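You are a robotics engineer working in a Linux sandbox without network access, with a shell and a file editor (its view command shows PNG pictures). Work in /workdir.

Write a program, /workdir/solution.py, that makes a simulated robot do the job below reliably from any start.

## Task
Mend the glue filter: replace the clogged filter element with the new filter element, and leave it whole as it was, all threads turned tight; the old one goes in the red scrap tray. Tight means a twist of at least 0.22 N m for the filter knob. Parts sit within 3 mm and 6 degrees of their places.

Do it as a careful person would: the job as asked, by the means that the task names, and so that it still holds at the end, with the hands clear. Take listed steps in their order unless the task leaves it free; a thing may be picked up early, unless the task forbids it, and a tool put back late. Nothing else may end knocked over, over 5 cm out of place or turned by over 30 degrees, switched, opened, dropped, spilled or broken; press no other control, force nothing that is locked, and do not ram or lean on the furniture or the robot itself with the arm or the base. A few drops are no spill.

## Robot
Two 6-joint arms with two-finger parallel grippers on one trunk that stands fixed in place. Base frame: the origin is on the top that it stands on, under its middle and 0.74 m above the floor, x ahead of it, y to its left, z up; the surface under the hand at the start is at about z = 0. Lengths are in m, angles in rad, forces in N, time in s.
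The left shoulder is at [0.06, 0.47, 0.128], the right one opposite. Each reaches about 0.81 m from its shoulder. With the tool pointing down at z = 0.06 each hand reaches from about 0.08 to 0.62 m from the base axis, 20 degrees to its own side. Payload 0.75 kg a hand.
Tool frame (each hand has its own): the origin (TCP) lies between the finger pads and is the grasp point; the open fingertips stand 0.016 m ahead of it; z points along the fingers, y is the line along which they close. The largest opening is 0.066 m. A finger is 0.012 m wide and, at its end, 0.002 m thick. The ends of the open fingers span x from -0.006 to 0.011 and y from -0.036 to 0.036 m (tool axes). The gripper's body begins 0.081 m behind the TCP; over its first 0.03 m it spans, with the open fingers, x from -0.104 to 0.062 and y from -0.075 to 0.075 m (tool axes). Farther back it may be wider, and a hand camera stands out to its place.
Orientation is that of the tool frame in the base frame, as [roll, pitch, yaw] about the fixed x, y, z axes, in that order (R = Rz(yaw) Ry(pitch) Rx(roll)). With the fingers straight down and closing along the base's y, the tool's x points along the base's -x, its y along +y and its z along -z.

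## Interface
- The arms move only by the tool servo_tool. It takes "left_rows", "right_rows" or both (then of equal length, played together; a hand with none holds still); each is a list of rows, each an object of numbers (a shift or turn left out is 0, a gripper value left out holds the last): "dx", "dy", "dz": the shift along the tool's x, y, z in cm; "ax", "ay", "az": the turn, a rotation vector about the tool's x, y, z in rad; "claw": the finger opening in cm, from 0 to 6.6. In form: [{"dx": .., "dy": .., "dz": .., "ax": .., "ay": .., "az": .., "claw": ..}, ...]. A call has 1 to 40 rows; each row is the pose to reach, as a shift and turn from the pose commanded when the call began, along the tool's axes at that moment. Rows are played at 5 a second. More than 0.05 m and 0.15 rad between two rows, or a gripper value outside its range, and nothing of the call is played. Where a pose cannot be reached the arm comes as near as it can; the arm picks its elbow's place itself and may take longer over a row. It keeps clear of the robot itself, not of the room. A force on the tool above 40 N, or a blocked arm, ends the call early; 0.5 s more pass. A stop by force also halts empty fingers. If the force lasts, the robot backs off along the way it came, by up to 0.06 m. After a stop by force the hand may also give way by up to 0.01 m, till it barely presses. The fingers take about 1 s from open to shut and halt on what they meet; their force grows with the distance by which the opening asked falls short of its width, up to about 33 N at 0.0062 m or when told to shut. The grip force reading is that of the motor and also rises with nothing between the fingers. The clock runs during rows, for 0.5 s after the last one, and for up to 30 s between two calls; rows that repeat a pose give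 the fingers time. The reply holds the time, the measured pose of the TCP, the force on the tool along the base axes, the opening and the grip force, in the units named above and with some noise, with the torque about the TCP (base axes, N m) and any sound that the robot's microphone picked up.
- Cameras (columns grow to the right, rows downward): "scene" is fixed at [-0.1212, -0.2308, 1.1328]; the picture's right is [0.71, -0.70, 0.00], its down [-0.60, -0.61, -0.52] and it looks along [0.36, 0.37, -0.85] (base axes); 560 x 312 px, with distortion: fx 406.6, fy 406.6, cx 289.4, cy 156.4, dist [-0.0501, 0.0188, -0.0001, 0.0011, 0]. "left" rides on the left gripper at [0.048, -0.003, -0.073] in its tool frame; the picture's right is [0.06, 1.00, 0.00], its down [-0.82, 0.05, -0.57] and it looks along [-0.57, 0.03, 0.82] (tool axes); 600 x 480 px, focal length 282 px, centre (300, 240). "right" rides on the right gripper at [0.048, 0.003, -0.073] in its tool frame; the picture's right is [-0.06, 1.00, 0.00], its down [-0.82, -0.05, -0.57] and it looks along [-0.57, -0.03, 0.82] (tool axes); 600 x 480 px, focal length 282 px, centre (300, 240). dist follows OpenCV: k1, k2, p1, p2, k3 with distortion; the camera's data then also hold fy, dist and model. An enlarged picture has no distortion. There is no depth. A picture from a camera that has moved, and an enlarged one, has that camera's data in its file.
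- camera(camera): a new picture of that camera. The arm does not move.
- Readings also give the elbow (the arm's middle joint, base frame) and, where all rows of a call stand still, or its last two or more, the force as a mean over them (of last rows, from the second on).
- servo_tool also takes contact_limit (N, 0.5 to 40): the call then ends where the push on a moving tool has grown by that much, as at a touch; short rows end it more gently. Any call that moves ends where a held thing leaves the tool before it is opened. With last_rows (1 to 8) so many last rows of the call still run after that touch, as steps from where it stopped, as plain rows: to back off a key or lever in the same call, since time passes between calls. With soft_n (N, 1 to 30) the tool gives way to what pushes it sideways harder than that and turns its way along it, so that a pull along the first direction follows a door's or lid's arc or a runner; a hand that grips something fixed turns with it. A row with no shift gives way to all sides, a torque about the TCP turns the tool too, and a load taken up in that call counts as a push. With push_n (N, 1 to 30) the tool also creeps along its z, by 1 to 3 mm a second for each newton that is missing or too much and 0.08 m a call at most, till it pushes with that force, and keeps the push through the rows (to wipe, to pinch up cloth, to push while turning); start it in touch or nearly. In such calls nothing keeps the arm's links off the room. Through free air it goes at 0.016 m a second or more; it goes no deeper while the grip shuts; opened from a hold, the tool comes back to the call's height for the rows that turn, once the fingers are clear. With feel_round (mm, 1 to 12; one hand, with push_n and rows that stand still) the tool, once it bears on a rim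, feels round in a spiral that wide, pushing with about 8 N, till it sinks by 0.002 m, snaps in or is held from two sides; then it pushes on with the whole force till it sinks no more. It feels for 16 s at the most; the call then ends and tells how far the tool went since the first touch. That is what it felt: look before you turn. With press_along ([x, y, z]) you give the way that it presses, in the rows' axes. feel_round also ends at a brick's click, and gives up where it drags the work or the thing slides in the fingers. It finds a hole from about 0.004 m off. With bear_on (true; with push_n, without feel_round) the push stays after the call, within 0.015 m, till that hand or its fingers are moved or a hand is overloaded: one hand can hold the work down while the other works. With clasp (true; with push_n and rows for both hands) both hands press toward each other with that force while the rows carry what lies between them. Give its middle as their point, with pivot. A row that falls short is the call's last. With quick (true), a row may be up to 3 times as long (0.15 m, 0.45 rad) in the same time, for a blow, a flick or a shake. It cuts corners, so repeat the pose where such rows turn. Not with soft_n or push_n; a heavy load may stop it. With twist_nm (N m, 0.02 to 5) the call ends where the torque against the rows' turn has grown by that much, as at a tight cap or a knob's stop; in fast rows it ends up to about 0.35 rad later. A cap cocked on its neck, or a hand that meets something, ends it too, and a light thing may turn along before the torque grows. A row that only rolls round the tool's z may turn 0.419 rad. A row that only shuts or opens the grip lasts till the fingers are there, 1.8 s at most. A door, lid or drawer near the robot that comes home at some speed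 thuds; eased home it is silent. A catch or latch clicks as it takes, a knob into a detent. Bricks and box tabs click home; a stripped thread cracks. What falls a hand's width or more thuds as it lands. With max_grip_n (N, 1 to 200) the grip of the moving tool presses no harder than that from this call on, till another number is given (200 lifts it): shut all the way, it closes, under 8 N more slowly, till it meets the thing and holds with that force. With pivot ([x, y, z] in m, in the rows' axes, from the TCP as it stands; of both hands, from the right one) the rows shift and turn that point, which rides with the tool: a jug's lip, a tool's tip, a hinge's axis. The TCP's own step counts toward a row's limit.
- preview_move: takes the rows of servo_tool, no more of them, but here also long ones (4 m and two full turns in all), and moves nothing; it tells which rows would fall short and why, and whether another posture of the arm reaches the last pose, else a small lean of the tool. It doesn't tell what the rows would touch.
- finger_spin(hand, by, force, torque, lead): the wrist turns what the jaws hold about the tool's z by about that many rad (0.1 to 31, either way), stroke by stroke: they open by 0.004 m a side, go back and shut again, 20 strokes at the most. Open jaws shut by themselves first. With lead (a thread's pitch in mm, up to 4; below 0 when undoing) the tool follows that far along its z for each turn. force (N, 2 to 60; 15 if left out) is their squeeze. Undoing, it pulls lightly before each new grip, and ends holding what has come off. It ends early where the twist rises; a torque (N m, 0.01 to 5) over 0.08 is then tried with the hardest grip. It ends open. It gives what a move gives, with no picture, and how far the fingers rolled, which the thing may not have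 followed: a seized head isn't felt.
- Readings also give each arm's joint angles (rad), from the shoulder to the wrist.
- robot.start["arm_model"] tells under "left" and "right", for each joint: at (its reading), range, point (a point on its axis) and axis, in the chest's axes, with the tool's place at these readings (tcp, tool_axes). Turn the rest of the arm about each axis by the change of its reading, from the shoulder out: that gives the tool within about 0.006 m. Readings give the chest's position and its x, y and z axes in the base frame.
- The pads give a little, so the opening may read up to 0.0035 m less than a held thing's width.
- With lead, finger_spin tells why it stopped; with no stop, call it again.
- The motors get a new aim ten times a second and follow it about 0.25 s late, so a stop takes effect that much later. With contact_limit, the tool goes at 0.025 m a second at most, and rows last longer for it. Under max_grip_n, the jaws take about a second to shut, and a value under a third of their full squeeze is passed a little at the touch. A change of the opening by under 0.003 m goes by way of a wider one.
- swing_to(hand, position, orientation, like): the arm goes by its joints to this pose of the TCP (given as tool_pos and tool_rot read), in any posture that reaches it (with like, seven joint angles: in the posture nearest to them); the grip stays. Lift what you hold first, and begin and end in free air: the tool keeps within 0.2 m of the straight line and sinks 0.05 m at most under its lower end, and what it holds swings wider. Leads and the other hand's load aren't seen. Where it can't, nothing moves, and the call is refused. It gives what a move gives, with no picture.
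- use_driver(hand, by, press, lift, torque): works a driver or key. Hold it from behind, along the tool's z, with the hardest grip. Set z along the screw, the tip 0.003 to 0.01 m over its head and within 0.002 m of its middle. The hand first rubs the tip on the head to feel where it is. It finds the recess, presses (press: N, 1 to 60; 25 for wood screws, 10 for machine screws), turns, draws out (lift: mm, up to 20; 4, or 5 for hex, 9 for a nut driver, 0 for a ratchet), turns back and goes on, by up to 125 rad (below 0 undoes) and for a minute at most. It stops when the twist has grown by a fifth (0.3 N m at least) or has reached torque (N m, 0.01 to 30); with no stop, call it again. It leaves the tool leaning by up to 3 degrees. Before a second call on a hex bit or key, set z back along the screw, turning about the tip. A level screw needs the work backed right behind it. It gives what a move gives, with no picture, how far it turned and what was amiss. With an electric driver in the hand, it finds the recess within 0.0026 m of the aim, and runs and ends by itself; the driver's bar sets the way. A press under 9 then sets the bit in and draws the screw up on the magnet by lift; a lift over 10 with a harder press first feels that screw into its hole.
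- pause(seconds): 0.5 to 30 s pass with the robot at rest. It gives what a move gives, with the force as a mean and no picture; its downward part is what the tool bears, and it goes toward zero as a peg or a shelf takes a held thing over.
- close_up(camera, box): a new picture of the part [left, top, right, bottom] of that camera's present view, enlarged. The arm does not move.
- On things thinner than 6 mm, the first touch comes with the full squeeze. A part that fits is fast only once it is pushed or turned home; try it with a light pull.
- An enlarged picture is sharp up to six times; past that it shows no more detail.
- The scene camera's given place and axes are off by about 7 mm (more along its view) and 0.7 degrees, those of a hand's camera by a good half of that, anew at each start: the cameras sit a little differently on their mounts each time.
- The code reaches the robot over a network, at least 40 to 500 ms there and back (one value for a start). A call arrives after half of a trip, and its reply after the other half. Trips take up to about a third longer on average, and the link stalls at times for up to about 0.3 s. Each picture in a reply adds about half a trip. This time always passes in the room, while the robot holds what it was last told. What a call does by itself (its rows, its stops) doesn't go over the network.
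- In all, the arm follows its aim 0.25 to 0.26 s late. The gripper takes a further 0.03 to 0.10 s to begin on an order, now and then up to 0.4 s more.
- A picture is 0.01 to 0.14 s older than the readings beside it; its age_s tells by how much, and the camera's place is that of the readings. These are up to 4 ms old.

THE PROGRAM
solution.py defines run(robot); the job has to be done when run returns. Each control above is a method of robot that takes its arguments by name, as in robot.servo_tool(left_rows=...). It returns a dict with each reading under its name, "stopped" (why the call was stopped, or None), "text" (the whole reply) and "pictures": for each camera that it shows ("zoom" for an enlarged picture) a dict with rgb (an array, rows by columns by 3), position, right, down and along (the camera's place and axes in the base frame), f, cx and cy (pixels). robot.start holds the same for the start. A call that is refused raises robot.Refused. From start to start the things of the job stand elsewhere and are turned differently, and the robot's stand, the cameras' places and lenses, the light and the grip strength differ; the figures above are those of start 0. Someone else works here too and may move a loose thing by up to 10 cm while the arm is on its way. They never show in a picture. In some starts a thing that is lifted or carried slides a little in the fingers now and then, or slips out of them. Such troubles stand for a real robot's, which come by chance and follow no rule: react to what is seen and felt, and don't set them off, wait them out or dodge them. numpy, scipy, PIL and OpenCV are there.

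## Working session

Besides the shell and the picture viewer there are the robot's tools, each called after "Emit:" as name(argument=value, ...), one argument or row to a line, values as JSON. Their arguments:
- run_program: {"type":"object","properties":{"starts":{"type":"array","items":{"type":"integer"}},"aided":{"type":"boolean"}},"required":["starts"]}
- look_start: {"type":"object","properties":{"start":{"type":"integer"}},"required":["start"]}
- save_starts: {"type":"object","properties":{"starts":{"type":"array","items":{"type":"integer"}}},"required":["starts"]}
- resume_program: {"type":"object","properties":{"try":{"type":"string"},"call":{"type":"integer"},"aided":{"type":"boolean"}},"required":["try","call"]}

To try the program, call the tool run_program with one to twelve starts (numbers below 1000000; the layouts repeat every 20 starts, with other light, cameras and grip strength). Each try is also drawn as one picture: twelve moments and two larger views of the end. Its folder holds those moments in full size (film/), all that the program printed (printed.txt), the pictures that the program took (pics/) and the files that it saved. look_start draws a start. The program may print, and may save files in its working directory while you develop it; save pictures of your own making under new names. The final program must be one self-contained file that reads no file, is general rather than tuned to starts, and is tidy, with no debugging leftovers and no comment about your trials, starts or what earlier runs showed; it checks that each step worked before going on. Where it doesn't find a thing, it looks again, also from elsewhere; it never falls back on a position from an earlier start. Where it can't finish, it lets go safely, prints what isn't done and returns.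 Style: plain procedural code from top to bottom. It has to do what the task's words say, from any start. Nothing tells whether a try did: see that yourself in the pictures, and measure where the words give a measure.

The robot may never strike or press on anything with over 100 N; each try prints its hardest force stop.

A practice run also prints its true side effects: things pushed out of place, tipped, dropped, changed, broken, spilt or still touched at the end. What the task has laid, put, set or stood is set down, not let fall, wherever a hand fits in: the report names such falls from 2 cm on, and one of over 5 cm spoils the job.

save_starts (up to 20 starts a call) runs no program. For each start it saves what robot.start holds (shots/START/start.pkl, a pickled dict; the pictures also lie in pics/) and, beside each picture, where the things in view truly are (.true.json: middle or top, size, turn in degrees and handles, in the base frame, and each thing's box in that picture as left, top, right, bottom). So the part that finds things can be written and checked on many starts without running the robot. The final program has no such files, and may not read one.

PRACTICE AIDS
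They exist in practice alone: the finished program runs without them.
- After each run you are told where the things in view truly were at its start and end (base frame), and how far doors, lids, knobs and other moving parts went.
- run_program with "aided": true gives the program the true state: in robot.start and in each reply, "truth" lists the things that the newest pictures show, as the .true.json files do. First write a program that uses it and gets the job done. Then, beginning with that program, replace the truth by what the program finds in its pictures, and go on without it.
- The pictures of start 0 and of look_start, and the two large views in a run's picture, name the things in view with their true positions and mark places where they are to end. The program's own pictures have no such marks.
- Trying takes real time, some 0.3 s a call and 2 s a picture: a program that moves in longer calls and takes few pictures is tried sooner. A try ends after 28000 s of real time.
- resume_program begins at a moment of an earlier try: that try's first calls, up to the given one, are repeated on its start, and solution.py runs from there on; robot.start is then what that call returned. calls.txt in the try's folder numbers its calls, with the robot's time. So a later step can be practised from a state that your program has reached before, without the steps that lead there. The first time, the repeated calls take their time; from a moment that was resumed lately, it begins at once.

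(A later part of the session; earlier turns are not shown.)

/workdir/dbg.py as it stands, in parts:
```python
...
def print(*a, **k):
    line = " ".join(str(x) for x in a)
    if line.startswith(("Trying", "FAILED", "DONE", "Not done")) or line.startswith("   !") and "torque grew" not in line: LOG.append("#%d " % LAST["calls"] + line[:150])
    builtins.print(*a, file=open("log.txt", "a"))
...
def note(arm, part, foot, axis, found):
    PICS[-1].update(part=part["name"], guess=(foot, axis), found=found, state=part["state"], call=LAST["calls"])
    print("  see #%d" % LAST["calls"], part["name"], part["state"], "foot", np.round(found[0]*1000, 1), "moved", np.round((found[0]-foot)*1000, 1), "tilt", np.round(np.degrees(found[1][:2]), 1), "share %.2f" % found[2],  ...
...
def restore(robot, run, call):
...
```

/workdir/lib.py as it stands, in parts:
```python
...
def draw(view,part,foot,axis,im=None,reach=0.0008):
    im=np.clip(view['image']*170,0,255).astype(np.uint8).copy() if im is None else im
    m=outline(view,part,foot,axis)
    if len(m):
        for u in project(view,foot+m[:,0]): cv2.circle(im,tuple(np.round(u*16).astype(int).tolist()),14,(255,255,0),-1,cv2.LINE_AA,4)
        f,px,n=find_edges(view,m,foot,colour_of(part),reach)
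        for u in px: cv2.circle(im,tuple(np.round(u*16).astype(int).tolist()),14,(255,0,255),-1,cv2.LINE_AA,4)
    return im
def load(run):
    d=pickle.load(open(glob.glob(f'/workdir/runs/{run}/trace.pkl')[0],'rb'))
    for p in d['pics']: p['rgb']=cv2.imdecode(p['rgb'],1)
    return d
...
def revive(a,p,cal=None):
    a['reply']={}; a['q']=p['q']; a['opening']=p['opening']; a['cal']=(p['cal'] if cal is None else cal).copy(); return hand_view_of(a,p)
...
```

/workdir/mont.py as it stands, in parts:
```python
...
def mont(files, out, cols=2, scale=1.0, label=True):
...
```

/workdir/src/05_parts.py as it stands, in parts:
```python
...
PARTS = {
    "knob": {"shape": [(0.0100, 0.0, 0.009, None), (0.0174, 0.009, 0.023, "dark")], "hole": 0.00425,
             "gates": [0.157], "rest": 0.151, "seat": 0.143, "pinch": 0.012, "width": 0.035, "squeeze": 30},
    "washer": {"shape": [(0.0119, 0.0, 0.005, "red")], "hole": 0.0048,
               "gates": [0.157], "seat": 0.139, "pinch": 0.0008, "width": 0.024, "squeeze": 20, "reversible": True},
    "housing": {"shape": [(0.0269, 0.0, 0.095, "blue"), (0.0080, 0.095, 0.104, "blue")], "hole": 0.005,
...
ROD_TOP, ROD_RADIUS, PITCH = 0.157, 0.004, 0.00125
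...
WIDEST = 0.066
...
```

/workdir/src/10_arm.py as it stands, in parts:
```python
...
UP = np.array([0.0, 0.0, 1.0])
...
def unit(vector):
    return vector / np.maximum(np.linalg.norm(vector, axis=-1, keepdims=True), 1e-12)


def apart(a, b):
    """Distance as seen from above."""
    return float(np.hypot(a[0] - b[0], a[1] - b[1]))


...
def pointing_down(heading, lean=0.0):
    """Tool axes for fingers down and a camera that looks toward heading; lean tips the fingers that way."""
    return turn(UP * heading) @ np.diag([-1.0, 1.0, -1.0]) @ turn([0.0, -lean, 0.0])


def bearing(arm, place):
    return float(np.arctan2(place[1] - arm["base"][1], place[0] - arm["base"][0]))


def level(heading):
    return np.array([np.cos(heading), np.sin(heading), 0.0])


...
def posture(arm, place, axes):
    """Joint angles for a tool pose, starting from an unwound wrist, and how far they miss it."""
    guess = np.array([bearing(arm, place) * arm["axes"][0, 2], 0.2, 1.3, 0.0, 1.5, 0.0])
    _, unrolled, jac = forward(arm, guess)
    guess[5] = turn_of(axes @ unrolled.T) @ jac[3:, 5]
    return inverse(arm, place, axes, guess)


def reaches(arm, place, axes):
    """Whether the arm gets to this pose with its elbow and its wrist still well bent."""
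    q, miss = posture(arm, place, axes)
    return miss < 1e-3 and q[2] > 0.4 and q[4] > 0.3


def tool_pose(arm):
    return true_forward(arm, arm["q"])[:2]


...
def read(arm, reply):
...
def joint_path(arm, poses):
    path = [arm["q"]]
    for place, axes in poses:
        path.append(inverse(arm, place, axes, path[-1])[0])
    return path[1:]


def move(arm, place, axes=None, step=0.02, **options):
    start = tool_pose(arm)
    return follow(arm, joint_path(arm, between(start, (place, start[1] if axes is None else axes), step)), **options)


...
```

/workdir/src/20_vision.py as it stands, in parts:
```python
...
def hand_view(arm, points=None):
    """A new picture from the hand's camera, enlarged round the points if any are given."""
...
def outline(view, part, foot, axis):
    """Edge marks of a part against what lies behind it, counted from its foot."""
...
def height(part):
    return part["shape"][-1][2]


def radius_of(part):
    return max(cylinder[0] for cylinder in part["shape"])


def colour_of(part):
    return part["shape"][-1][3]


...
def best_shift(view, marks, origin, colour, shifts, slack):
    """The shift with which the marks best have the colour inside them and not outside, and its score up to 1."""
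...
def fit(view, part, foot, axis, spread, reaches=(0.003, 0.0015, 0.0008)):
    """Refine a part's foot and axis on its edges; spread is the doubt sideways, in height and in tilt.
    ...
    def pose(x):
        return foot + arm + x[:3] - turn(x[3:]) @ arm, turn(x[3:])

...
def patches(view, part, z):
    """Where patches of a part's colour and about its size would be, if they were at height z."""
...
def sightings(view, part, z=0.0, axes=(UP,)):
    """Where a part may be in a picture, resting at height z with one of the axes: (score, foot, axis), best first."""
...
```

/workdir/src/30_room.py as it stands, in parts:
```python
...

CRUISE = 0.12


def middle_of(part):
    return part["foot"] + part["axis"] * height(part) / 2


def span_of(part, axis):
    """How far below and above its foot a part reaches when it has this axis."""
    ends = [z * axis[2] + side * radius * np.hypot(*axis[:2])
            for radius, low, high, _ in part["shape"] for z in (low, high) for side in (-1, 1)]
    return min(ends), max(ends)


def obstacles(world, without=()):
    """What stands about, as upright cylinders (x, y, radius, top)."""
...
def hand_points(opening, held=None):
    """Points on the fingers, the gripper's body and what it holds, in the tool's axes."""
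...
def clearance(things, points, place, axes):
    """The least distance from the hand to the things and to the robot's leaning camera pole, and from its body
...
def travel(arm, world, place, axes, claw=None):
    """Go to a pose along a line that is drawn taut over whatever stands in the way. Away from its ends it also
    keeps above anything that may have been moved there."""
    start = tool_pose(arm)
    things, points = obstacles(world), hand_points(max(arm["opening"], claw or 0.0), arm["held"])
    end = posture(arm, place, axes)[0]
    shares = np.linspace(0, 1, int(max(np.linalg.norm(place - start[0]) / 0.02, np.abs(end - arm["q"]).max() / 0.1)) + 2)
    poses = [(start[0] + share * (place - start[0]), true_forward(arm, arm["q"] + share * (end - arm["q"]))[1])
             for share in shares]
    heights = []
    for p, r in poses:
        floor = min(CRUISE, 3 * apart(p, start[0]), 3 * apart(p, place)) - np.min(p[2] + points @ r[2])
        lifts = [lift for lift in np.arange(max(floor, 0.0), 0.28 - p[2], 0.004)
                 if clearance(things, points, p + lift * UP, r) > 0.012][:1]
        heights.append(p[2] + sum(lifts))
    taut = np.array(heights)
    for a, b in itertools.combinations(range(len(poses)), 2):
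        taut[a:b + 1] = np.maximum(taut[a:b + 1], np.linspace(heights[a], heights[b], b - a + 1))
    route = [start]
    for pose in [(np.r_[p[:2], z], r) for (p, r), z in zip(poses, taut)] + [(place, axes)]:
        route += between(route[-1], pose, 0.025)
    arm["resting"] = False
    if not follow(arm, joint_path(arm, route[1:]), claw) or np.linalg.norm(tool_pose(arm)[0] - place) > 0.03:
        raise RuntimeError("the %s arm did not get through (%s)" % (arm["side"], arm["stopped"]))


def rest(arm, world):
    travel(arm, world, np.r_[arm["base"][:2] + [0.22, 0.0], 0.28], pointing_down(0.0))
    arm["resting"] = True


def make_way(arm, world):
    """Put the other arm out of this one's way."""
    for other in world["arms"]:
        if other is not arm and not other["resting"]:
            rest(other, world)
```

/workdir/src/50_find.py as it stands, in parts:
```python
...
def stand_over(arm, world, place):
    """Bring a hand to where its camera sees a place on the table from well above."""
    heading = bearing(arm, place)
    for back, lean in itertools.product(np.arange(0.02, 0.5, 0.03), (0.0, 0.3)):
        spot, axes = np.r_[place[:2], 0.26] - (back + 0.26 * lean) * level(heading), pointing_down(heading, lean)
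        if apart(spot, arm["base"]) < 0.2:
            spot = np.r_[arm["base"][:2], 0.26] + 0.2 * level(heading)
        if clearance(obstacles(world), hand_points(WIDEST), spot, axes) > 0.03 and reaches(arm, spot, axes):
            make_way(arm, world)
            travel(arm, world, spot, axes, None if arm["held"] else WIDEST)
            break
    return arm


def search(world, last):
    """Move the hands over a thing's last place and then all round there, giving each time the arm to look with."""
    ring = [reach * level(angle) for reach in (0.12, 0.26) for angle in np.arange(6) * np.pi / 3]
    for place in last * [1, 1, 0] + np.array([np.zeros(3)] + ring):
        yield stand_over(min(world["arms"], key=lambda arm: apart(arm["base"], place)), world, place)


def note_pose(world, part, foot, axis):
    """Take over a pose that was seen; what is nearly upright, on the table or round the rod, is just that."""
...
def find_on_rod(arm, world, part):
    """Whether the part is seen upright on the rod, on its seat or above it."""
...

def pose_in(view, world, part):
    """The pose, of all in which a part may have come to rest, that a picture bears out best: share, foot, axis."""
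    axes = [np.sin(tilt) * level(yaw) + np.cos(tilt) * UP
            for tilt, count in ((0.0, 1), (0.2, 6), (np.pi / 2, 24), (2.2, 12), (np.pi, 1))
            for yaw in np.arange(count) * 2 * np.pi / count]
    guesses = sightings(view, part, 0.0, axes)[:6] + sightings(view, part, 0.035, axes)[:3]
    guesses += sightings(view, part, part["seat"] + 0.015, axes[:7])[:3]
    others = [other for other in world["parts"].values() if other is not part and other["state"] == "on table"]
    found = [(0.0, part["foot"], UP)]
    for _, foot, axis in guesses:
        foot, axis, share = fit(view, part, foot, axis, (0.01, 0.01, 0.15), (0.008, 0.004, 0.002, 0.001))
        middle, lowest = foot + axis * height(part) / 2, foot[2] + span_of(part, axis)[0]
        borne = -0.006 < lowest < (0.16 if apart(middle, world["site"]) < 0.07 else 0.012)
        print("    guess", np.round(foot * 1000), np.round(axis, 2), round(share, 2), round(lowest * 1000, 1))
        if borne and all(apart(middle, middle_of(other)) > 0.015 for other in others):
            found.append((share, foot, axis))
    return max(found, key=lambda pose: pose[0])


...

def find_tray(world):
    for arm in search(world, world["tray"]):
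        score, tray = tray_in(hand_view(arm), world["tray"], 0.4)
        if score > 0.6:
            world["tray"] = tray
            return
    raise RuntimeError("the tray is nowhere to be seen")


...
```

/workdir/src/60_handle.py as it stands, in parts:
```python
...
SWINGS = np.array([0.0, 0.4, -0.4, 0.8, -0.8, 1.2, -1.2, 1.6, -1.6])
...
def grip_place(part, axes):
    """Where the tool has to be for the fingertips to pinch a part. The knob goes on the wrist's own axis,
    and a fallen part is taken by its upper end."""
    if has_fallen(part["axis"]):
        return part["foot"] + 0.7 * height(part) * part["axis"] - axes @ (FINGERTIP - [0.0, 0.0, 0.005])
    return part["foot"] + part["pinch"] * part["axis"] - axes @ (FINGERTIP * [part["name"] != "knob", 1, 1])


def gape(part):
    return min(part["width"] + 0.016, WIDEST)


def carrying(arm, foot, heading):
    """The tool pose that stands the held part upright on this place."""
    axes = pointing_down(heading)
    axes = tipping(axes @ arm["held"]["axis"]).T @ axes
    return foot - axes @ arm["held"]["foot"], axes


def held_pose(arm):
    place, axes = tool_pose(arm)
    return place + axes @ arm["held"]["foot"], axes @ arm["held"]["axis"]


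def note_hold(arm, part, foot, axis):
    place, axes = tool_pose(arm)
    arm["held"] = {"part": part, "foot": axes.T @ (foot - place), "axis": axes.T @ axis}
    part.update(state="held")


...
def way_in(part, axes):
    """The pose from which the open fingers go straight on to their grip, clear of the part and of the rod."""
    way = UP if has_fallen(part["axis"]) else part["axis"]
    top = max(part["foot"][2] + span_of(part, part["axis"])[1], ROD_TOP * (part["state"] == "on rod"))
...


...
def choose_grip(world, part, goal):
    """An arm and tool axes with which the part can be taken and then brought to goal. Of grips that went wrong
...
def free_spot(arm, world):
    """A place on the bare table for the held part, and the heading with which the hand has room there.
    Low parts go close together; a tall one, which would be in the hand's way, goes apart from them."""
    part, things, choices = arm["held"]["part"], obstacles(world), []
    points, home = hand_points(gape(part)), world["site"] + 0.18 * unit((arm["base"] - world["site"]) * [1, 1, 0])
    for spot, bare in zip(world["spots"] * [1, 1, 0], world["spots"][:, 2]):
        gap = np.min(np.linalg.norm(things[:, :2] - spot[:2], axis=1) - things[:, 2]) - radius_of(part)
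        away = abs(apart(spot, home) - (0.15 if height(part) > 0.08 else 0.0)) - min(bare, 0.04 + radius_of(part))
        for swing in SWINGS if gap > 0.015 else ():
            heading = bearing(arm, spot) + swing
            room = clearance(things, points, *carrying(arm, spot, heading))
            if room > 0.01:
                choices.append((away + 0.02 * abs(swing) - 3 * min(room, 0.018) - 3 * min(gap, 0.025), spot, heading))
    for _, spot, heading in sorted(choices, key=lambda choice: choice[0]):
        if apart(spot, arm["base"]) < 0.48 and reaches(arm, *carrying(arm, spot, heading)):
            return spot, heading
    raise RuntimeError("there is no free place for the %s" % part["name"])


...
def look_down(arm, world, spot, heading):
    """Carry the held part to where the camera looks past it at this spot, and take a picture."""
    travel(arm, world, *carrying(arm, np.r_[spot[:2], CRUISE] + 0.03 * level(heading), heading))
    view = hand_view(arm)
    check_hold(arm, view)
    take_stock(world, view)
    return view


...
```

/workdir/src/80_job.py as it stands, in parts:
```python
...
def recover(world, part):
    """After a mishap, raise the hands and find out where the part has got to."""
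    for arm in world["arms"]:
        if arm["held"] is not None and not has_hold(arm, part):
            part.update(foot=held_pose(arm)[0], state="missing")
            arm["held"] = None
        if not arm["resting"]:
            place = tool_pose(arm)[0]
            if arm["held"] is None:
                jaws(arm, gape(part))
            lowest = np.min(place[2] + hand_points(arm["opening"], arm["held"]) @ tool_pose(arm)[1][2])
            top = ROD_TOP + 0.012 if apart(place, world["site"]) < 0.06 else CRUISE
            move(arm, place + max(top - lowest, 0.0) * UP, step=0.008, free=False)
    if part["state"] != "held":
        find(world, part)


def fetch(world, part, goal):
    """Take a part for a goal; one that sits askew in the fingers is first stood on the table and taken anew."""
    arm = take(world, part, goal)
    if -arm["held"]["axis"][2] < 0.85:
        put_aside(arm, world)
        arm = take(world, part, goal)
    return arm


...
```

```bash
cd /workdir && cat runs/030_start10/log.txt | head -80; cat runs/030_start10/calls.txt | tail -30 | cut -c1-200; cat mont.py
```

```text
  see #125 housing on rod foot [148.3  19.8  35.1] moved [-0.1 -0.7  0.1] tilt [-0.   0.4] share 0.59 TRUE [0.148, 0.02, 0.087] foot [0.035, 0.139] tilt 0
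   hover left t 302.8 miss [  0.4  -0.7 104.4] deg [-0.3 -0.  -0. ] F [1.2, -2.2, 1.0]
   down left t 309.7 miss [0.7 0.4 0.9] deg [-0.   0.2  0. ] F [0.3, 0.8, -0.3]
   settled left t 309.7 miss [0.7 0.4 0.9] deg [-0.   0.2  0. ] F [0.3, 0.8, -0.3]
grip left t 311.3 p [149.4  18.1  89.8] tilt [-0.21 -0.03] w 52.6 g 28.3 F [-0.1, 0.2, 0.2] M [0.15, -0.04, -0.02] 
  see #128 housing held foot [148.6  20.7  35.4] moved [0.2 0.2 0.4] tilt [ 0.1 -0. ] share 0.73 TRUE [0.148, 0.02, 0.087] foot [0.035, 0.139] tilt 0
  hold [ 2.7 -0.1 54.5] [-0.  -0.2]
lifted left t 316.8 p [150.8  18.4 219.3] tilt [-0.47  0.16] w 52.6 g 27.5 F [0.7, -3.0, -0.5] M [0.07, 0.0, -0.02] 
   ! left 318.9 stopped in row 6 (left hand): the held thing left the tool; the commanded pose is now the measured one []
Trying again: the left arm was stopped on its way: stopped in row 6 (left hand): the held thing left the tool; the commanded pose is now the measured one
  stock knob 0.83 [108. 202.  -0.] 0.8
  stock new element 0.57 [  55. -164.   -0.] 0.9
  stock new element 0.61 [  55. -164.   -0.] 0.4
  stock knob 0.76 [107. 199.  -0.] 3.7
  stock knob 0.95 [107. 203.  -0.] 4.5
  stock washer 0.94 [ 97. 261.   0.] 0.8
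  stock new element 0.55 [  55. -164.   -0.] 0.5
  stock knob 0.73 [107. 197.  -0.] 5.9
  stock new element 0.63 [  56. -165.   -0.] 1.8
FAILED the housing is nowhere to be seen
133 323.8 s servo_tool
134 326.1 s servo_tool
135 326.4 s camera
136 330.2 s servo_tool
137 330.5 s camera
138 334.3 s servo_tool
139 334.6 s camera
140 338.4 s servo_tool
141 338.6 s camera
142 341.8 s servo_tool
143 342.0 s camera
144 348.5 s servo_tool
145 354.9 s servo_tool
146 355.2 s camera
147 358.9 s servo_tool
148 359.2 s camera
149 365.6 s servo_tool
150 371.5 s servo_tool
151 371.8 s camera
152 376.2 s servo_tool
153 376.4 s camera
154 381.5 s servo_tool
155 381.7 s camera
156 385.8 s servo_tool
157 386.0 s camera
158 393.3 s servo_tool
159 398.9 s servo_tool
160 399.1 s camera
161 404.4 s servo_tool
162 404.6 s camera
import sys
from PIL import Image, ImageDraw
def mont(files, out, cols=2, scale=1.0, label=True):
    ims=[Image.open(f).convert('RGB') if isinstance(f,str) else Image.fromarray(f) for f in files]
    ims=[i.resize((int(i.width*scale),int(i.height*scale)),Image.LANCZOS) for i in ims]
    w=max(i.width for i in ims);h=max(i.height for i in ims)
    rows=(len(ims)+cols-1)//cols
    M=Image.new('RGB',(w*cols,h*rows))
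    for k,i in enumerate(ims):
        M.paste(i,((k%cols)*w,(k//cols)*h))
        if label and isinstance(files[k],str): ImageDraw.Draw(M).text(((k%cols)*w+3,(k//cols)*h+3),files[k][-32:],fill=(255,255,0))
    M.save(out)
if __name__=='__main__':
    mont(sys.argv[4:],sys.argv[1],int(sys.argv[2]),float(sys.argv[3]))
```

```bash
cd /workdir && sed -n 120,140p runs/031_start10/calls.txt | cut -c1-200; sed -n 120,135p runs/030_start10/calls.txt; cat runs/031_start10/printed.txt | head -30
```

```text
120 293.4 s servo_tool
121 294.6 s servo_tool
122 296.8 s servo_tool
123 297.0 s close_up
124 302.8 s servo_tool
125 303.1 s close_up
126 309.7 s servo_tool
127 311.3 s servo_tool
128 311.6 s close_up
129 316.8 s servo_tool
130 320.8 s servo_tool
131 322.2 s swing_to
132 323.1 s swing_to
133 324.1 s swing_to
134 325.3 s servo_tool
135 327.0 s servo_tool
136 329.6 s servo_tool
137 329.9 s close_up
138 332.7 s servo_tool
139 333.0 s camera
140 333.4 s close_up
120 293.4 s servo_tool
121 294.6 s servo_tool
122 296.8 s servo_tool
123 297.0 s close_up
124 302.8 s servo_tool
125 303.1 s close_up
126 309.7 s servo_tool
127 311.3 s servo_tool
128 311.6 s close_up
129 316.8 s servo_tool
130 318.9 s servo_tool
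131 319.8 s swing_to
132 322.0 s servo_tool
133 323.8 s servo_tool
134 326.1 s servo_tool
135 326.4 s camera
Traceback (most recent call last):
  File "solution.py", line 1615, in run
    persist(world, step, world["parts"][name]); checkpoint(world, "%d %s" % (k, words))
    ~~~~~~~^^^^^^^^^^^^^^^^^^^^^^^^^^^^^^^^^^^
  File "solution.py", line 1531, in persist
    return step(world, part)
  File "solution.py", line 1510, in take_off
    put_aside(take(world, part), world)
    ~~~~~~~~~^^^^^^^^^^^^^^^^^^^^^^^^^^
  File "solution.py", line 1307, in put_aside
    view = look_down(arm, world, spot, heading)
  File "solution.py", line 1283, in look_down
    travel(arm, world, *carrying(arm, np.r_[spot[:2], CRUISE] + 0.03 * level(heading), heading))
    ~~~~~~^^^^^^^^^^^^^^^^^^^^^^^^^^^^^^^^^^^^^^^^^^^^^^^^^^^^^^^^^^^^^^^^^^^^^^^^^^^^^^^^^^^^^^
  File "solution.py", line 707, in travel
    if not follow(arm, joint_path(arm, route[1:]), claw) or np.linalg.norm(tool_pose(arm)[0] - place) > 0.03:
           ~~~~~~^^^^^^^^^^^^^^^^^^^^^^^^^^^^^^^^^^^^^^^
  File "solution.py", line 248, in follow
    if not play(arm, aims, claw, **options):
           ~~~~^^^^^^^^^^^^^^^^^^^^^^^^^^^^
  File "solution.py", line 225, in play
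    reply = arm["robot"].servo_tool(**{arm["side"] + "_rows": rows}, **options)
  File "solution.py", line 1567, in g
    r = f(**k)
```

View /workdir/runs/031_start10/film.png

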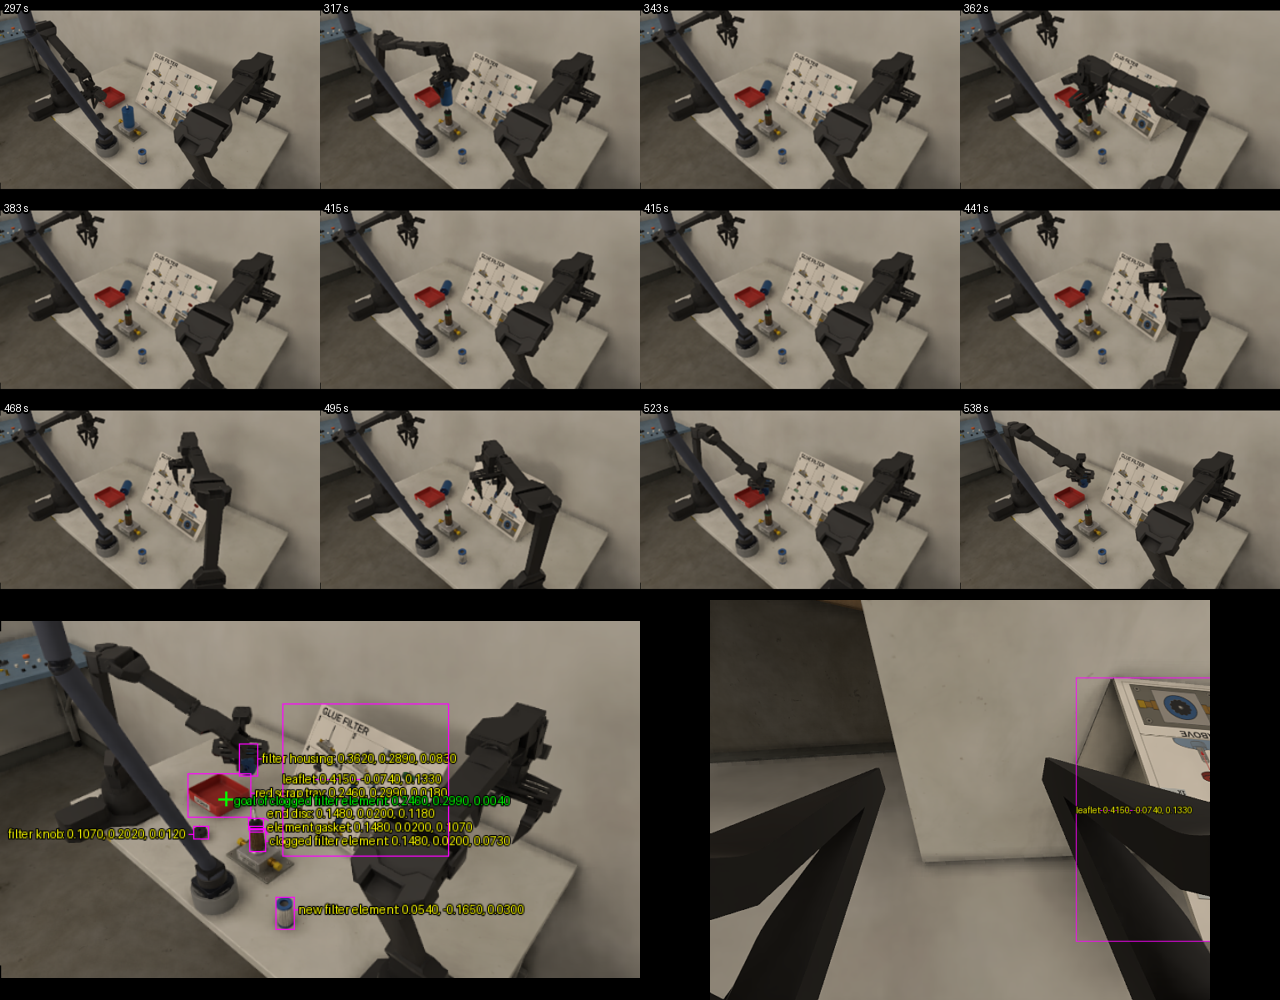

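```bash
cd /workdir && cat > t_fp.py <<'EOF'
from lib import *
import builtins; print=builtins.print
import sys
d=load(sys.argv[1]); w=pickle.load(open('runs/026_start10/state_123.pkl','rb'))
arms={a['side']:dict(a) for a in w['arms']}
ims=[]
for p in d['pics']:
    if 'found' in p and p['found'][2]>float(sys.argv[2]):
        v=revive(arms[p['side']],p); part=dict(PARTS[p['part']],name=p['part'])
        foot,axis,share=p['found']
        im=draw(v,part,foot,axis)
        m=outline(v,part,foot,axis)
        sc=[best_shift(v,m,foot,colour_of(part),np.zeros((1,3)),s)[0] for s in (0.0015,0.004)]
        print(p['call'],p['state'],round(share,2),len(m),np.round(sc,2),np.round(foot,3),np.round(axis,2))
        ims.append(im)
mont(ims,'v/a.png',3,0.7)
EOF
python3 t_fp.py 031_start10 0.45
```

```text
132 missing 0.52 66 [0.56 0.39] [ 0.072 -0.127  0.078] [-0.86 -0.19 -0.47]
141 missing 0.51 66 [0.56 0.61] [ 0.366 -0.031  0.021] [-0.25  0.95  0.18]
149 missing 0.58 53 [0.58 0.68] [ 0.321 -0.211  0.029] [-0.61 -0.79 -0.09]
172 missing 0.83 152 [0.8  0.98] [0.404 0.319 0.026] [-0.82 -0.58  0.  ]
175 on table 0.66 152 [0.55 0.69] [0.404 0.32  0.027] [-0.82 -0.57 -0.  ]
```

View /workdir/v/a.png

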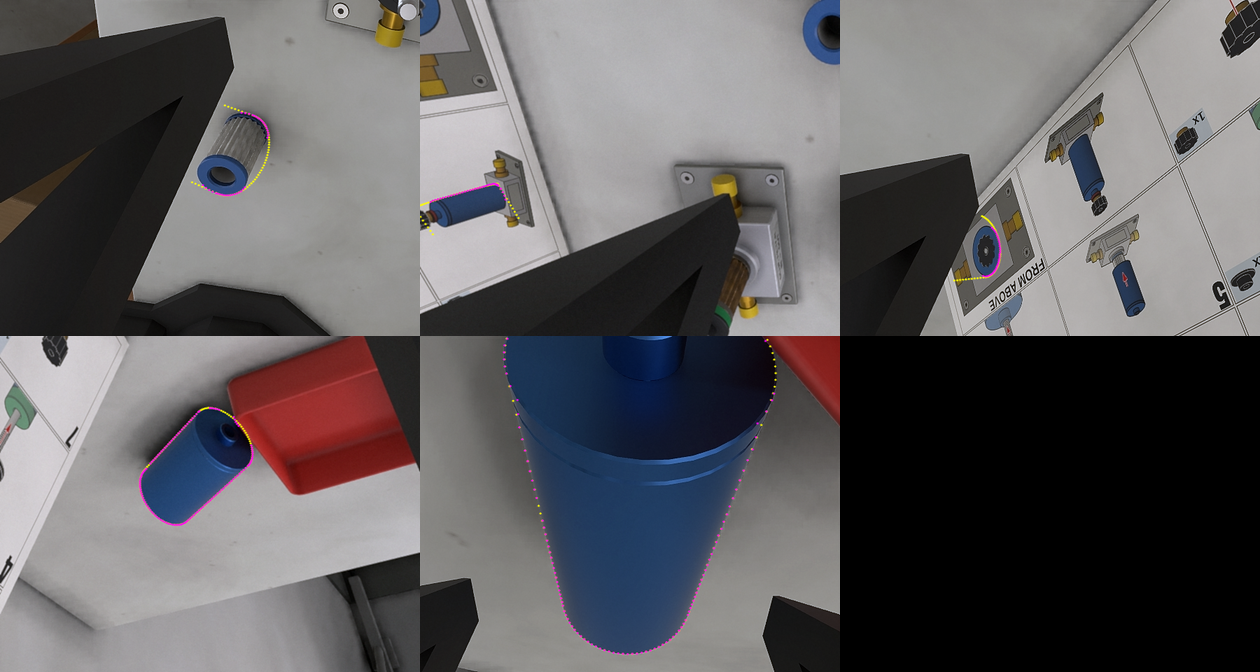

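```bash
cd /workdir && grep -n "housing" runs/031_start10/log.txt | grep -v guess | tail -8 | cut -c1-220; tail -8 runs/031_start10/log.txt | cut -c1-220; cat > t_plan.py <<'EOF'
from lib import *
import builtins, copy, sys; print=builtins.print
class R0:
    start={}
def world_of(run,call): return restore(R0(),run,call)
STEP=[0]
def follow(arm,path,claw=None,free=True,**o):
    P=np.array([arm['q']]+list(path)); STEP[0]=max(STEP[0],np.abs(np.diff(P,axis=0)).max())
    if np.abs(np.diff(P,axis=0)).max()>0.3 and VERB: print(np.round(P,2))
    arm['q']=path[-1]; arm['stopped']=None
    if claw is not None: arm['opening']=claw
    return True
VERB=True
if __name__=='__main__':
    w=world_of('026_start10',123); h=w['parts']['housing']
    print(np.round(w['arms'][0]['range'],2))
    h.update(foot=np.array([0.404,0.32,0.027]),axis=unit(np.array([-0.82,-0.57,0])),state='on table')
    arm,axes=choose_grip(w,h,None)
    travel(arm,w,*way_in(h,axes),gape(h)); move(arm,grip_place(h,axes),axes); note_hold(arm,h,h['foot'],h['axis'])
    move(arm,tool_pose(arm)[0]+0.06*UP); print(arm['q'],arm['held']['axis'])
    spot,heading=free_spot(arm,w); print(spot,heading,bearing(arm,spot))
    for z in (0,0.12): print(posture(arm,*carrying(arm,spot+z*UP+0.03*level(heading)*(z>0),heading)))
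    travel(arm, w, *carrying(arm, np.r_[spot[:2], CRUISE] + 0.03 * level(heading), heading))
EOF
python3 t_plan.py
```

```text
179:  see #181 housing held foot [404.4 320.2  26.4] moved [ 0.2  0.6 10.5] tilt [-46.7 -33.3] share 0.48 TRUE [0.363, 0.29, 0.027] foot [-0.007, 0.061] tilt 90
180:  see #181 housing held foot [404.3 320.3  26.5] moved [ 1.6  1.8 21.1] tilt [-46.6 -33.3] share 0.50 TRUE [0.363, 0.29, 0.027] foot [-0.007, 0.061] tilt 90
181:  see #181 housing held foot [404.3 320.3  26.5] moved [ 4.3  3.8 31.2] tilt [-46.6 -33.3] share 0.47 TRUE [0.363, 0.29, 0.027] foot [-0.007, 0.061] tilt 90
182:  see #181 housing held foot [371.7 296.  -46.8] moved [-24.3 -17.7 -32.7] tilt [-24.4 -16.9] share 0.41 TRUE [0.363, 0.29, 0.027] foot [-0.007, 0.061] tilt 90
183:  see #181 housing held foot [371.8 295.9 -46.8] moved [-19.2 -14.2 -24. ] tilt [-24.5 -16.8] share 0.41 TRUE [0.363, 0.29, 0.027] foot [-0.007, 0.061] tilt 90
184:  see #181 housing held foot [371.  294.9 -47.1] moved [-13.9 -10.8 -16.7] tilt [-24.1 -16.3] share 0.41 TRUE [0.363, 0.29, 0.027] foot [-0.007, 0.061] tilt 90
185:  see #181 housing held foot [369.7 297.3 -46.6] moved [-8.2 -3.4 -9.8] tilt [-23.3 -17.9] share 0.39 TRUE [0.363, 0.29, 0.027] foot [-0.007, 0.061] tilt 90
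186:  see #181 housing held foot [411.9 325.6 -51.8] moved [ 41.6  30.3 -10. ] tilt [-20.  -12.9] share 0.16 TRUE [0.363, 0.29, 0.027] foot [-0.007, 0.061] tilt 90
  see #181 housing held foot [404.3 320.3  26.5] moved [ 4.3  3.8 31.2] tilt [-46.6 -33.3] share 0.47 TRUE [0.363, 0.29, 0.027] foot [-0.007, 0.061] tilt 90
  see #181 housing held foot [371.7 296.  -46.8] moved [-24.3 -17.7 -32.7] tilt [-24.4 -16.9] share 0.41 TRUE [0.363, 0.29, 0.027] foot [-0.007, 0.061] tilt 90
  see #181 housing held foot [371.8 295.9 -46.8] moved [-19.2 -14.2 -24. ] tilt [-24.5 -16.8] share 0.41 TRUE [0.363, 0.29, 0.027] foot [-0.007, 0.061] tilt 90
  see #181 housing held foot [371.  294.9 -47.1] moved [-13.9 -10.8 -16.7] tilt [-24.1 -16.3] share 0.41 TRUE [0.363, 0.29, 0.027] foot [-0.007, 0.061] tilt 90
  see #181 housing held foot [369.7 297.3 -46.6] moved [-8.2 -3.4 -9.8] tilt [-23.3 -17.9] share 0.39 TRUE [0.363, 0.29, 0.027] foot [-0.007, 0.061] tilt 90
  see #181 housing held foot [411.9 325.6 -51.8] moved [ 41.6  30.3 -10. ] tilt [-20.  -12.9] share 0.16 TRUE [0.363, 0.29, 0.027] foot [-0.007, 0.061] tilt 90
  hold [-55.6   0.1  56.9] [45.2 -0.1]
lifted left t 537.1 p [339.2 273.9  93.5] tilt [28.4  20.34] w 53.3 g 28.5 F [1.3, -0.3, -3.3] M [-0.15, 0.05, -0.05] 
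[[-3.    3.  ]
 [-1.77  1.17]
 [ 0.08  3.06]
 [-3.    3.  ]
 [-1.78  2.15]
 [-3.    3.  ]]Traceback (most recent call last):
  File "/workdir/t_plan.py", line 19, in <module>
    travel(arm,w,*way_in(h,axes),gape(h)); move(arm,grip_place(h,axes),axes); note_hold(arm,h,h['foot'],h['axis'])
    ~~~~~~^^^^^^^^^^^^^^^^^^^^^^^^^^^^^^^
  File "<string>", line 707, in travel
  File "<string>", line 248, in follow
  File "<string>", line 225, in play
AttributeError: 'R0' object has no attribute 'servo_tool'
```

```bash
cd /workdir && sed -i 's/^VERB=True/VERB=True\nimport lib; lib.follow=follow/' t_plan.py && python3 t_plan.py
```

```text
[[-3.    3.  ]
 [-1.77  1.17]
 [ 0.08  3.06]
 [-3.    3.  ]
 [-1.78  2.15]
 [-3.    3.  ]]
[ 0.9806  0.0482  2.1332 -0.7693  1.1174  1.9584] [ 0.7833 -0.     -0.6216]
[0.2522 0.1532 0.    ] -1.0255604104648584 -1.0255604104648584
(array([ 1.0275,  0.7859,  1.1218, -0.0033,  2.1356, -0.0273]), 5.714147565855258e-06)
(array([ 1.03  ,  1.017 ,  0.2621, -0.0153,  2.1491, -0.0442]), 0.4862837318939536)
[[ 0.98  0.05  2.13 -0.77  1.12  1.96]
 [ 0.98  0.05  2.13 -0.77  1.12  1.96]
 [ 1.    0.05  2.08 -0.73  1.19  1.86]
 [ 1.01  0.05  2.02 -0.68  1.25  1.76]
 [ 1.02  0.05  1.95 -0.65  1.32  1.66]
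 [ 1.03  0.06  1.89 -0.61  1.39  1.57]
 [ 1.03  0.06  1.82 -0.57  1.45  1.47]
 [ 1.04  0.08  1.77 -0.54  1.49  1.39]
 [ 1.04  0.1   1.73 -0.51  1.52  1.3 ]
 [ 1.04  0.12  1.68 -0.47  1.56  1.22]
 [ 1.04  0.14  1.64 -0.44  1.59  1.13]
 [ 1.04  0.16  1.59 -0.4   1.62  1.04]
 [ 1.04  0.18  1.55 -0.37  1.65  0.95]
 [ 1.04  0.2   1.5  -0.33  1.68  0.86]
 [ 1.04  0.22  1.46 -0.29  1.71  0.76]
 [ 1.04  0.23  1.44 -0.28  1.73  0.71]
 [ 1.04  0.24  1.42 -0.26  1.74  0.67]
 [ 1.04  0.25  1.39 -0.24  1.75  0.62]
 [ 1.04  0.26  1.37 -0.22  1.77  0.57]
 [ 1.04  0.27  1.35 -0.2   1.78  0.52]
 [ 1.04  0.28  1.33 -0.18  1.79  0.47]
 [ 1.03  0.29  1.32 -0.17  1.8   0.42]
 [ 1.03  0.3   1.3  -0.15  1.81  0.38]
 [ 1.03  0.31  1.29 -0.13  1.81  0.33]
 [ 1.03  0.32  1.27 -0.11  1.82  0.28]
 [ 1.03  0.33  1.25 -0.09  1.83  0.22]
 [ 1.03  0.34  1.24 -0.08  1.84  0.17]
 [ 1.03  0.35  1.22 -0.06  1.85  0.12]
 [ 1.03  0.36  1.2  -0.04  1.85  0.07]
 [ 1.03  0.38  1.19 -0.03  1.86  0.02]
 [ 1.03  0.39  1.17 -0.01  1.87 -0.03]
 [ 1.03  0.45  1.08 -0.01  1.98 -0.03]
 [ 1.03  0.52  1.   -0.01  2.09 -0.03]
 [ 1.03  0.59  0.9  -0.01  2.15 -0.03]
 [ 1.03  0.68  0.78 -0.01  2.15 -0.03]
 [ 1.03  0.8   0.56 -0.01  2.15 -0.04]
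 [ 1.03  1.05  0.09 -0.01  2.15 -0.04]
 [ 1.03  1.17  0.08 -0.02  2.15 -0.05]]Traceback (most recent call last):
  File "/workdir/t_plan.py", line 24, in <module>
    travel(arm, w, *carrying(arm, np.r_[spot[:2], CRUISE] + 0.03 * level(heading), heading))
    ~~~~~~^^^^^^^^^^^^^^^^^^^^^^^^^^^^^^^^^^^^^^^^^^^^^^^^^^^^^^^^^^^^^^^^^^^^^^^^^^^^^^^^^^
  File "<string>", line 708, in travel
RuntimeError: the left arm did not get through (None)
```

```bash
cd /workdir && python3 - <<'EOF'
import re
def sub(f,a,b):
    s=open(f).read(); assert s.count(a)==1,(f,a,s.count(a)); open(f,'w').write(s.replace(a,b))
# travel: refuse paths that the arm can't follow
sub('src/30_room.py','''    arm["resting"] = False
    if not follow(arm, joint_path(arm, route[1:]), claw) or np.linalg.norm(tool_pose(arm)[0] - place) > 0.03:
''','''    path = joint_path(arm, route[1:])
    if np.abs(np.diff([arm["q"]] + path + [end], axis=0)).max() > 0.25:
        raise RuntimeError("the %s arm has no smooth way to where it is needed" % arm["side"])
    arm["resting"] = False
    if not follow(arm, path, claw) or np.linalg.norm(tool_pose(arm)[0] - place) > 0.03:
''')
sub('src/30_room.py','CRUISE = 0.12\n','CRUISE, LOOKOUT = 0.12, 0.285\n')
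sub('src/30_room.py','np.arange(max(floor, 0.0), 0.28 - p[2], 0.004)','np.arange(max(floor, 0.0), LOOKOUT - p[2], 0.004)')
sub('src/30_room.py','np.r_[arm["base"][:2] + [0.22, 0.0], 0.28]','np.r_[arm["base"][:2] + [0.22, 0.0], LOOKOUT]')
sub('src/50_find.py','''        spot, axes = np.r_[place[:2], 0.26] - (back + 0.26 * lean) * level(heading), pointing_down(heading, lean)
        if apart(spot, arm["base"]) < 0.2:
            spot = np.r_[arm["base"][:2], 0.26] + 0.2 * level(heading)
''','''        spot = np.r_[place[:2], LOOKOUT] - (back + LOOKOUT * lean) * level(heading)
        axes = pointing_down(heading, lean)
        if apart(spot, arm["base"]) < 0.2:
            spot = np.r_[arm["base"][:2], LOOKOUT] + 0.2 * level(heading)
''')
sub('src/50_find.py','''def search(world, last):''','''def nearest_arm(world, place):
    return min(world["arms"], key=lambda arm: apart(arm["base"], place))


def search(world, last):''')
sub('src/50_find.py','yield stand_over(min(world["arms"], key=lambda arm: apart(arm["base"], place)), world, place)','yield stand_over(nearest_arm(world, place), world, place)')
s=open('src/50_find.py').read()
a=s.index('def pose_in('); b=s.index('def find_tray(')
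s=s[:a]+'''def pose_near(arm, world, part, place):
    """Of all poses in which a part may have come to rest near this place, the one that an enlarged picture bears out
    best: the share of its whole outline that is seen, its foot and its axis."""
    view = hand_view(arm, place + (height(part) + radius_of(part)) * np.vstack([np.eye(3), -np.eye(3)]))
    axes = [np.sin(tilt) * level(yaw) + np.cos(tilt) * UP
            for tilt, count in ((0.0, 1), (0.2, 6), (np.pi / 2, 24), (2.2, 12), (np.pi, 1))
            for yaw in np.arange(count) * 2 * np.pi / count]
    guesses = sightings(view, part, 0.0, axes)[:6] + sightings(view, part, 0.035, axes)[:3]
    guesses += sightings(view, part, part["seat"] + 0.015, axes[:7])[:3]
    others = [other for other in world["parts"].values() if other["state"] in ("on table", "in tray")]
    found = [(0.0, place, UP)]
    for _, foot, axis in guesses:
        foot, axis, share = fit(view, part, foot, axis, (0.01, 0.01, 0.15), (0.008, 0.004, 0.002, 0.001))
        share *= len(outline(view, part, foot, axis)) / len(outline({"eye": view["eye"]}, part, foot, axis))
        middle, lowest = foot + axis * height(part) / 2, foot[2] + span_of(part, axis)[0]
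        borne = -0.006 < lowest < (ROD_TOP + 0.003 if apart(middle, world["site"]) < 0.07 else 0.012)
        print("    guess", np.round(foot * 1000), np.round(axis, 2), round(share, 2), round(lowest * 1000, 1))
        if borne and all(apart(middle, middle_of(other)) > 0.015 for other in others):
            found.append((share, foot, axis))
    best = max(found, key=lambda pose: pose[0])
    note(arm, part, place, UP, best[1:] + best[:1])
    return best


def find(world, part):
    """Look for a part in any pose: on the rod if it was near that, and in every patch of its colour. What is seen
    from one place has to be borne out from right above it."""
    last, part["state"] = middle_of(part), "missing"
    if apart(last, world["site"]) < 0.04:
        arm = world["arms"][0]
        make_way(arm, world)
        travel(arm, world, world["site"] + (ROD_TOP + 0.07) * UP, pointing_down(bearing(arm, world["site"])), WIDEST)
        if find_on_rod(arm, world, part):
            return
    for arm in search(world, last):
        places = sorted(patches(hand_view(arm), part, height(part) / 2), key=lambda place: apart(place, last))
        poses = sorted((pose_near(arm, world, part, place) for place in places[:4]), key=lambda pose: -pose[0])
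        for place in [foot + axis * height(part) / 2 for share, foot, axis in poses if share > 0.35]:
            share, foot, axis = pose_near(stand_over(nearest_arm(world, place), world, place), world, part, place)
            if share > 0.55 and np.linalg.norm(foot + axis * height(part) / 2 - place) < 0.03:
                return note_pose(world, part, foot, axis)
    raise RuntimeError("the %s is nowhere to be seen" % part["name"])


'''+s[b:]
open('src/50_find.py','w').write(s)
sub('src/80_job.py','top = ROD_TOP + 0.012 if','top = ROD_TOP + 0.035 if')
sub('src/60_handle.py','''        for swing in SWINGS if gap > 0.015 else ():''','''        for swing in swings if gap > 0.015 else ():''')
sub('src/60_handle.py','''    points, home = hand_points(gape(part)), world["site"] + 0.18 * unit((arm["base"] - world["site"]) * [1, 1, 0])
''','''    points, home = hand_points(gape(part)), world["site"] + 0.18 * unit((arm["base"] - world["site"]) * [1, 1, 0])
    swings = np.arange(-2.8, 2.9, 0.4) if is_askew(arm) else SWINGS
''')
sub('src/60_handle.py','''        if apart(spot, arm["base"]) < 0.48 and reaches(arm, *carrying(arm, spot, heading)):
''','''        poses = carrying(arm, spot, heading), looking_past(arm, spot, heading)
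        if apart(spot, arm["base"]) < 0.48 and all(reaches(arm, *pose) for pose in poses):
''')
sub('src/60_handle.py','''    """Carry the held part to where the camera looks past it at this spot, and take a picture."""
    travel(arm, world, *carrying(arm, np.r_[spot[:2], CRUISE] + 0.03 * level(heading), heading))
''','''    """Carry the held part over a spot and take a picture."""
    travel(arm, world, *looking_past(arm, spot, heading))
''')
sub('src/60_handle.py','''def held_pose(arm):''','''def looking_past(arm, spot, heading):
    """The tool pose in which the camera looks past the held part at this spot."""
    return carrying(arm, np.r_[spot[:2], CRUISE] + 0.03 * level(heading), heading)


def is_askew(arm):
    return -arm["held"]["axis"][2] < 0.85


def held_pose(arm):''')
sub('src/80_job.py','if -arm["held"]["axis"][2] < 0.85:','if is_askew(arm):')
EOF
cat > t_plan2.py <<'EOF'
from t_plan import *
import lib, t_plan, time, collections
t_plan.VERB=False
rng=np.random.default_rng(int(sys.argv[3])); name=sys.argv[2]
run,call={'10':('026_start10',123),'5':('026_start5',149),'15':('026_start15',123)}[sys.argv[1]]
res=collections.Counter()
for k in range(int(sys.argv[4])):
    w=world_of(run,call); h=w['parts'][name]
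    yaw=rng.uniform(0,2*np.pi); ax=level(yaw); r=radius_of(h)
    while True:
        mid=w['site']+rng.uniform(0.08,0.3)*level(rng.uniform(0,2*np.pi))+r*UP
        T=obstacles(w,[name]); sx=1 if sys.argv[1]!='5' else -1
        if (-0.1<mid[0]<0.3 if sx>0 else -0.1<mid[0]<0.2) and all(np.min(np.linalg.norm(T[:,:2]-(mid+s*ax*height(h)/2)[:2],axis=1)-T[:,2])>r*0.8 for s in (-0.6,0,0.6)): break
    h.update(foot=mid-ax*height(h)/2,axis=ax,state='on table'); STEP[0]=0; stage='choose'; t=time.time()
    try:
        arm,axes=choose_grip(w,h,None); room=clearance(obstacles(w,[name]),hand_points(gape(h)),grip_place(h,axes),axes)
        make_way(arm,w); stage='in'
        travel(arm,w,*way_in(h,axes),gape(h)); move(arm,grip_place(h,axes),axes); note_hold(arm,h,h['foot'],h['axis'])
        move(arm,tool_pose(arm)[0]+0.06*UP); stage='spot'
        spot,heading=free_spot(arm,w); stage='look'
        travel(arm,w,*looking_past(arm,spot,heading)); stage='down'
        travel(arm,w,*carrying(arm,spot+0.02*UP,heading)); move(arm,*carrying(arm,spot,heading))
        lean=np.degrees(np.arctan2(arm['held']['axis'][0],-arm['held']['axis'][2])); arm['held']=None; h.update(foot=spot,axis=UP,state='on table')
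        move(arm,tool_pose(arm)[0]+(0.3*height(h)+0.018)*UP); stage='again'
        arm2,axes=choose_grip(w,h,w['site']+0.17*UP); make_way(arm2,w); travel(arm2,w,grip_place(h,axes)+0.11*UP,axes,0.066)
        out='ok' if room>0.003 else 'tight'
    except RuntimeError as e: out=stage+' '+str(e)[:45]; lean=room=0
    res[out]+=1
    if out!='ok' or STEP[0]>0.2: print(np.round(mid,2),round(np.degrees(yaw)),out,'room %.0f lean %.0f step %.2f t %.1f'%(room*1000,lean,STEP[0],time.time()-t))
print(res)
EOF
(python3 t_plan2.py 10 housing 0 30 > /tmp/a.txt &  python3 t_plan2.py 5 housing 0 30 > /tmp/b.txt; wait); cat /tmp/a.txt /tmp/b.txt
```

```text
[0.28 0.06 0.03] 229 tight room -9 lean -60 step 0.16 t 1.3
[ 0.12 -0.19  0.03] 6 spot there is no free place for the housing room 0 lean 0 step 0.09 t 1.5
[ 0.26 -0.24  0.03] 196 spot there is no free place for the housing room 0 lean 0 step 0.13 t 0.8
[0.02 0.09 0.03] 1 tight room -7 lean 60 step 0.11 t 1.1
[-0.02 -0.13  0.03] 10 tight room -3 lean 60 step 0.14 t 1.1
[0.25 0.09 0.03] 162 tight room 3 lean 52 step 0.10 t 1.2
[ 0.08 -0.11  0.03] 209 spot there is no free place for the housing room 0 lean 0 step 0.12 t 0.9
[-0.04  0.24  0.03] 72 tight room -4 lean -74 step 0.13 t 1.3
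[ 0.16 -0.16  0.03] 223 spot there is no free place for the housing room 0 lean 0 step 0.09 t 0.9
[ 0.19 -0.17  0.03] 179 spot there is no free place for the housing room 0 lean 0 step 0.09 t 0.9
[-0.1   0.    0.03] 335 tight room -18 lean -74 step 0.13 t 1.1
[ 0.25 -0.07  0.03] 334 spot there is no free place for the housing room 0 lean 0 step 0.09 t 1.2
[-0.09 -0.08  0.03] 81 tight room -20 lean 60 step 0.09 t 1.5
[ 0.27 -0.15  0.03] 199 spot there is no free place for the housing room 0 lean 0 step 0.14 t 0.8
[ 0.11 -0.11  0.03] 299 spot there is no free place for the housing room 0 lean 0 step 0.11 t 1.3
[ 0.2  -0.27  0.03] 340 spot there is no free place for the housing room 0 lean 0 step 0.10 t 1.3
[ 0.24 -0.09  0.03] 111 tight room -6 lean 60 step 0.08 t 1.4
[ 0.02 -0.2   0.03] 317 spot there is no free place for the housing room 0 lean 0 step 0.12 t 1.0
[ 0.15 -0.26  0.03] 345 spot there is no free place for the housing room 0 lean 0 step 0.09 t 1.1
Counter({'spot there is no free place for the housing': 11, 'ok': 11, 'tight': 8})
[ 0.18 -0.06  0.03] 229 spot there is no free place for the housing room 0 lean 0 step 0.13 t 2.3
[-0.07 -0.12  0.03] 10 look the left arm has no smooth way to where it is room 0 lean 0 step 0.22 t 2.2
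[-0.07  0.11  0.03] 339 tight room -10 lean -74 step 0.11 t 1.2
[ 0.11 -0.16  0.03] 223 spot there is no free place for the housing room 0 lean 0 step 0.09 t 1.6
[ 0.14 -0.17  0.03] 179 spot there is no free place for the housing room 0 lean 0 step 0.12 t 1.7
[-0.04  0.09  0.03] 335 tight room -22 lean -74 step 0.11 t 1.1
[ 0.2  -0.06  0.03] 348 spot there is no free place for the housing room 0 lean 0 step 0.09 t 1.7
[-0.1  -0.04  0.03] 81 tight room -18 lean -60 step 0.14 t 1.4
[ 0.17 -0.13  0.03] 291 spot there is no free place for the housing room 0 lean 0 step 0.09 t 1.7
[-0.07 -0.09  0.03] 226 spot there is no free place for the housing room 0 lean 0 step 0.15 t 1.7
[ 0.15 -0.26  0.03] 305 spot there is no free place for the housing room 0 lean 0 step 0.09 t 1.8
[ 0.19 -0.08  0.03] 111 tight room -6 lean 60 step 0.07 t 2.7
[0.16 0.16 0.03] 358 tight room -2 lean -74 step 0.11 t 1.3
[-0.08  0.02  0.03] 242 spot there is no free place for the housing room 0 lean 0 step 0.09 t 1.5
[0.02 0.17 0.03] 284 tight room -3 lean 60 step 0.05 t 2.2
[ 0.18 -0.22  0.03] 358 spot there is no free place for the housing room 0 lean 0 step 0.09 t 1.3
[0.14 0.28 0.03] 116 tight room -21 lean 60 step 0.11 t 2.5
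[ 0.1  -0.16  0.03] 353 spot there is no free place for the housing room 0 lean 0 step 0.09 t 1.4
Counter({'ok': 12, 'spot there is no free place for the housing': 10, 'tight': 7, 'look the left arm has no smooth way to where it is': 1})
```

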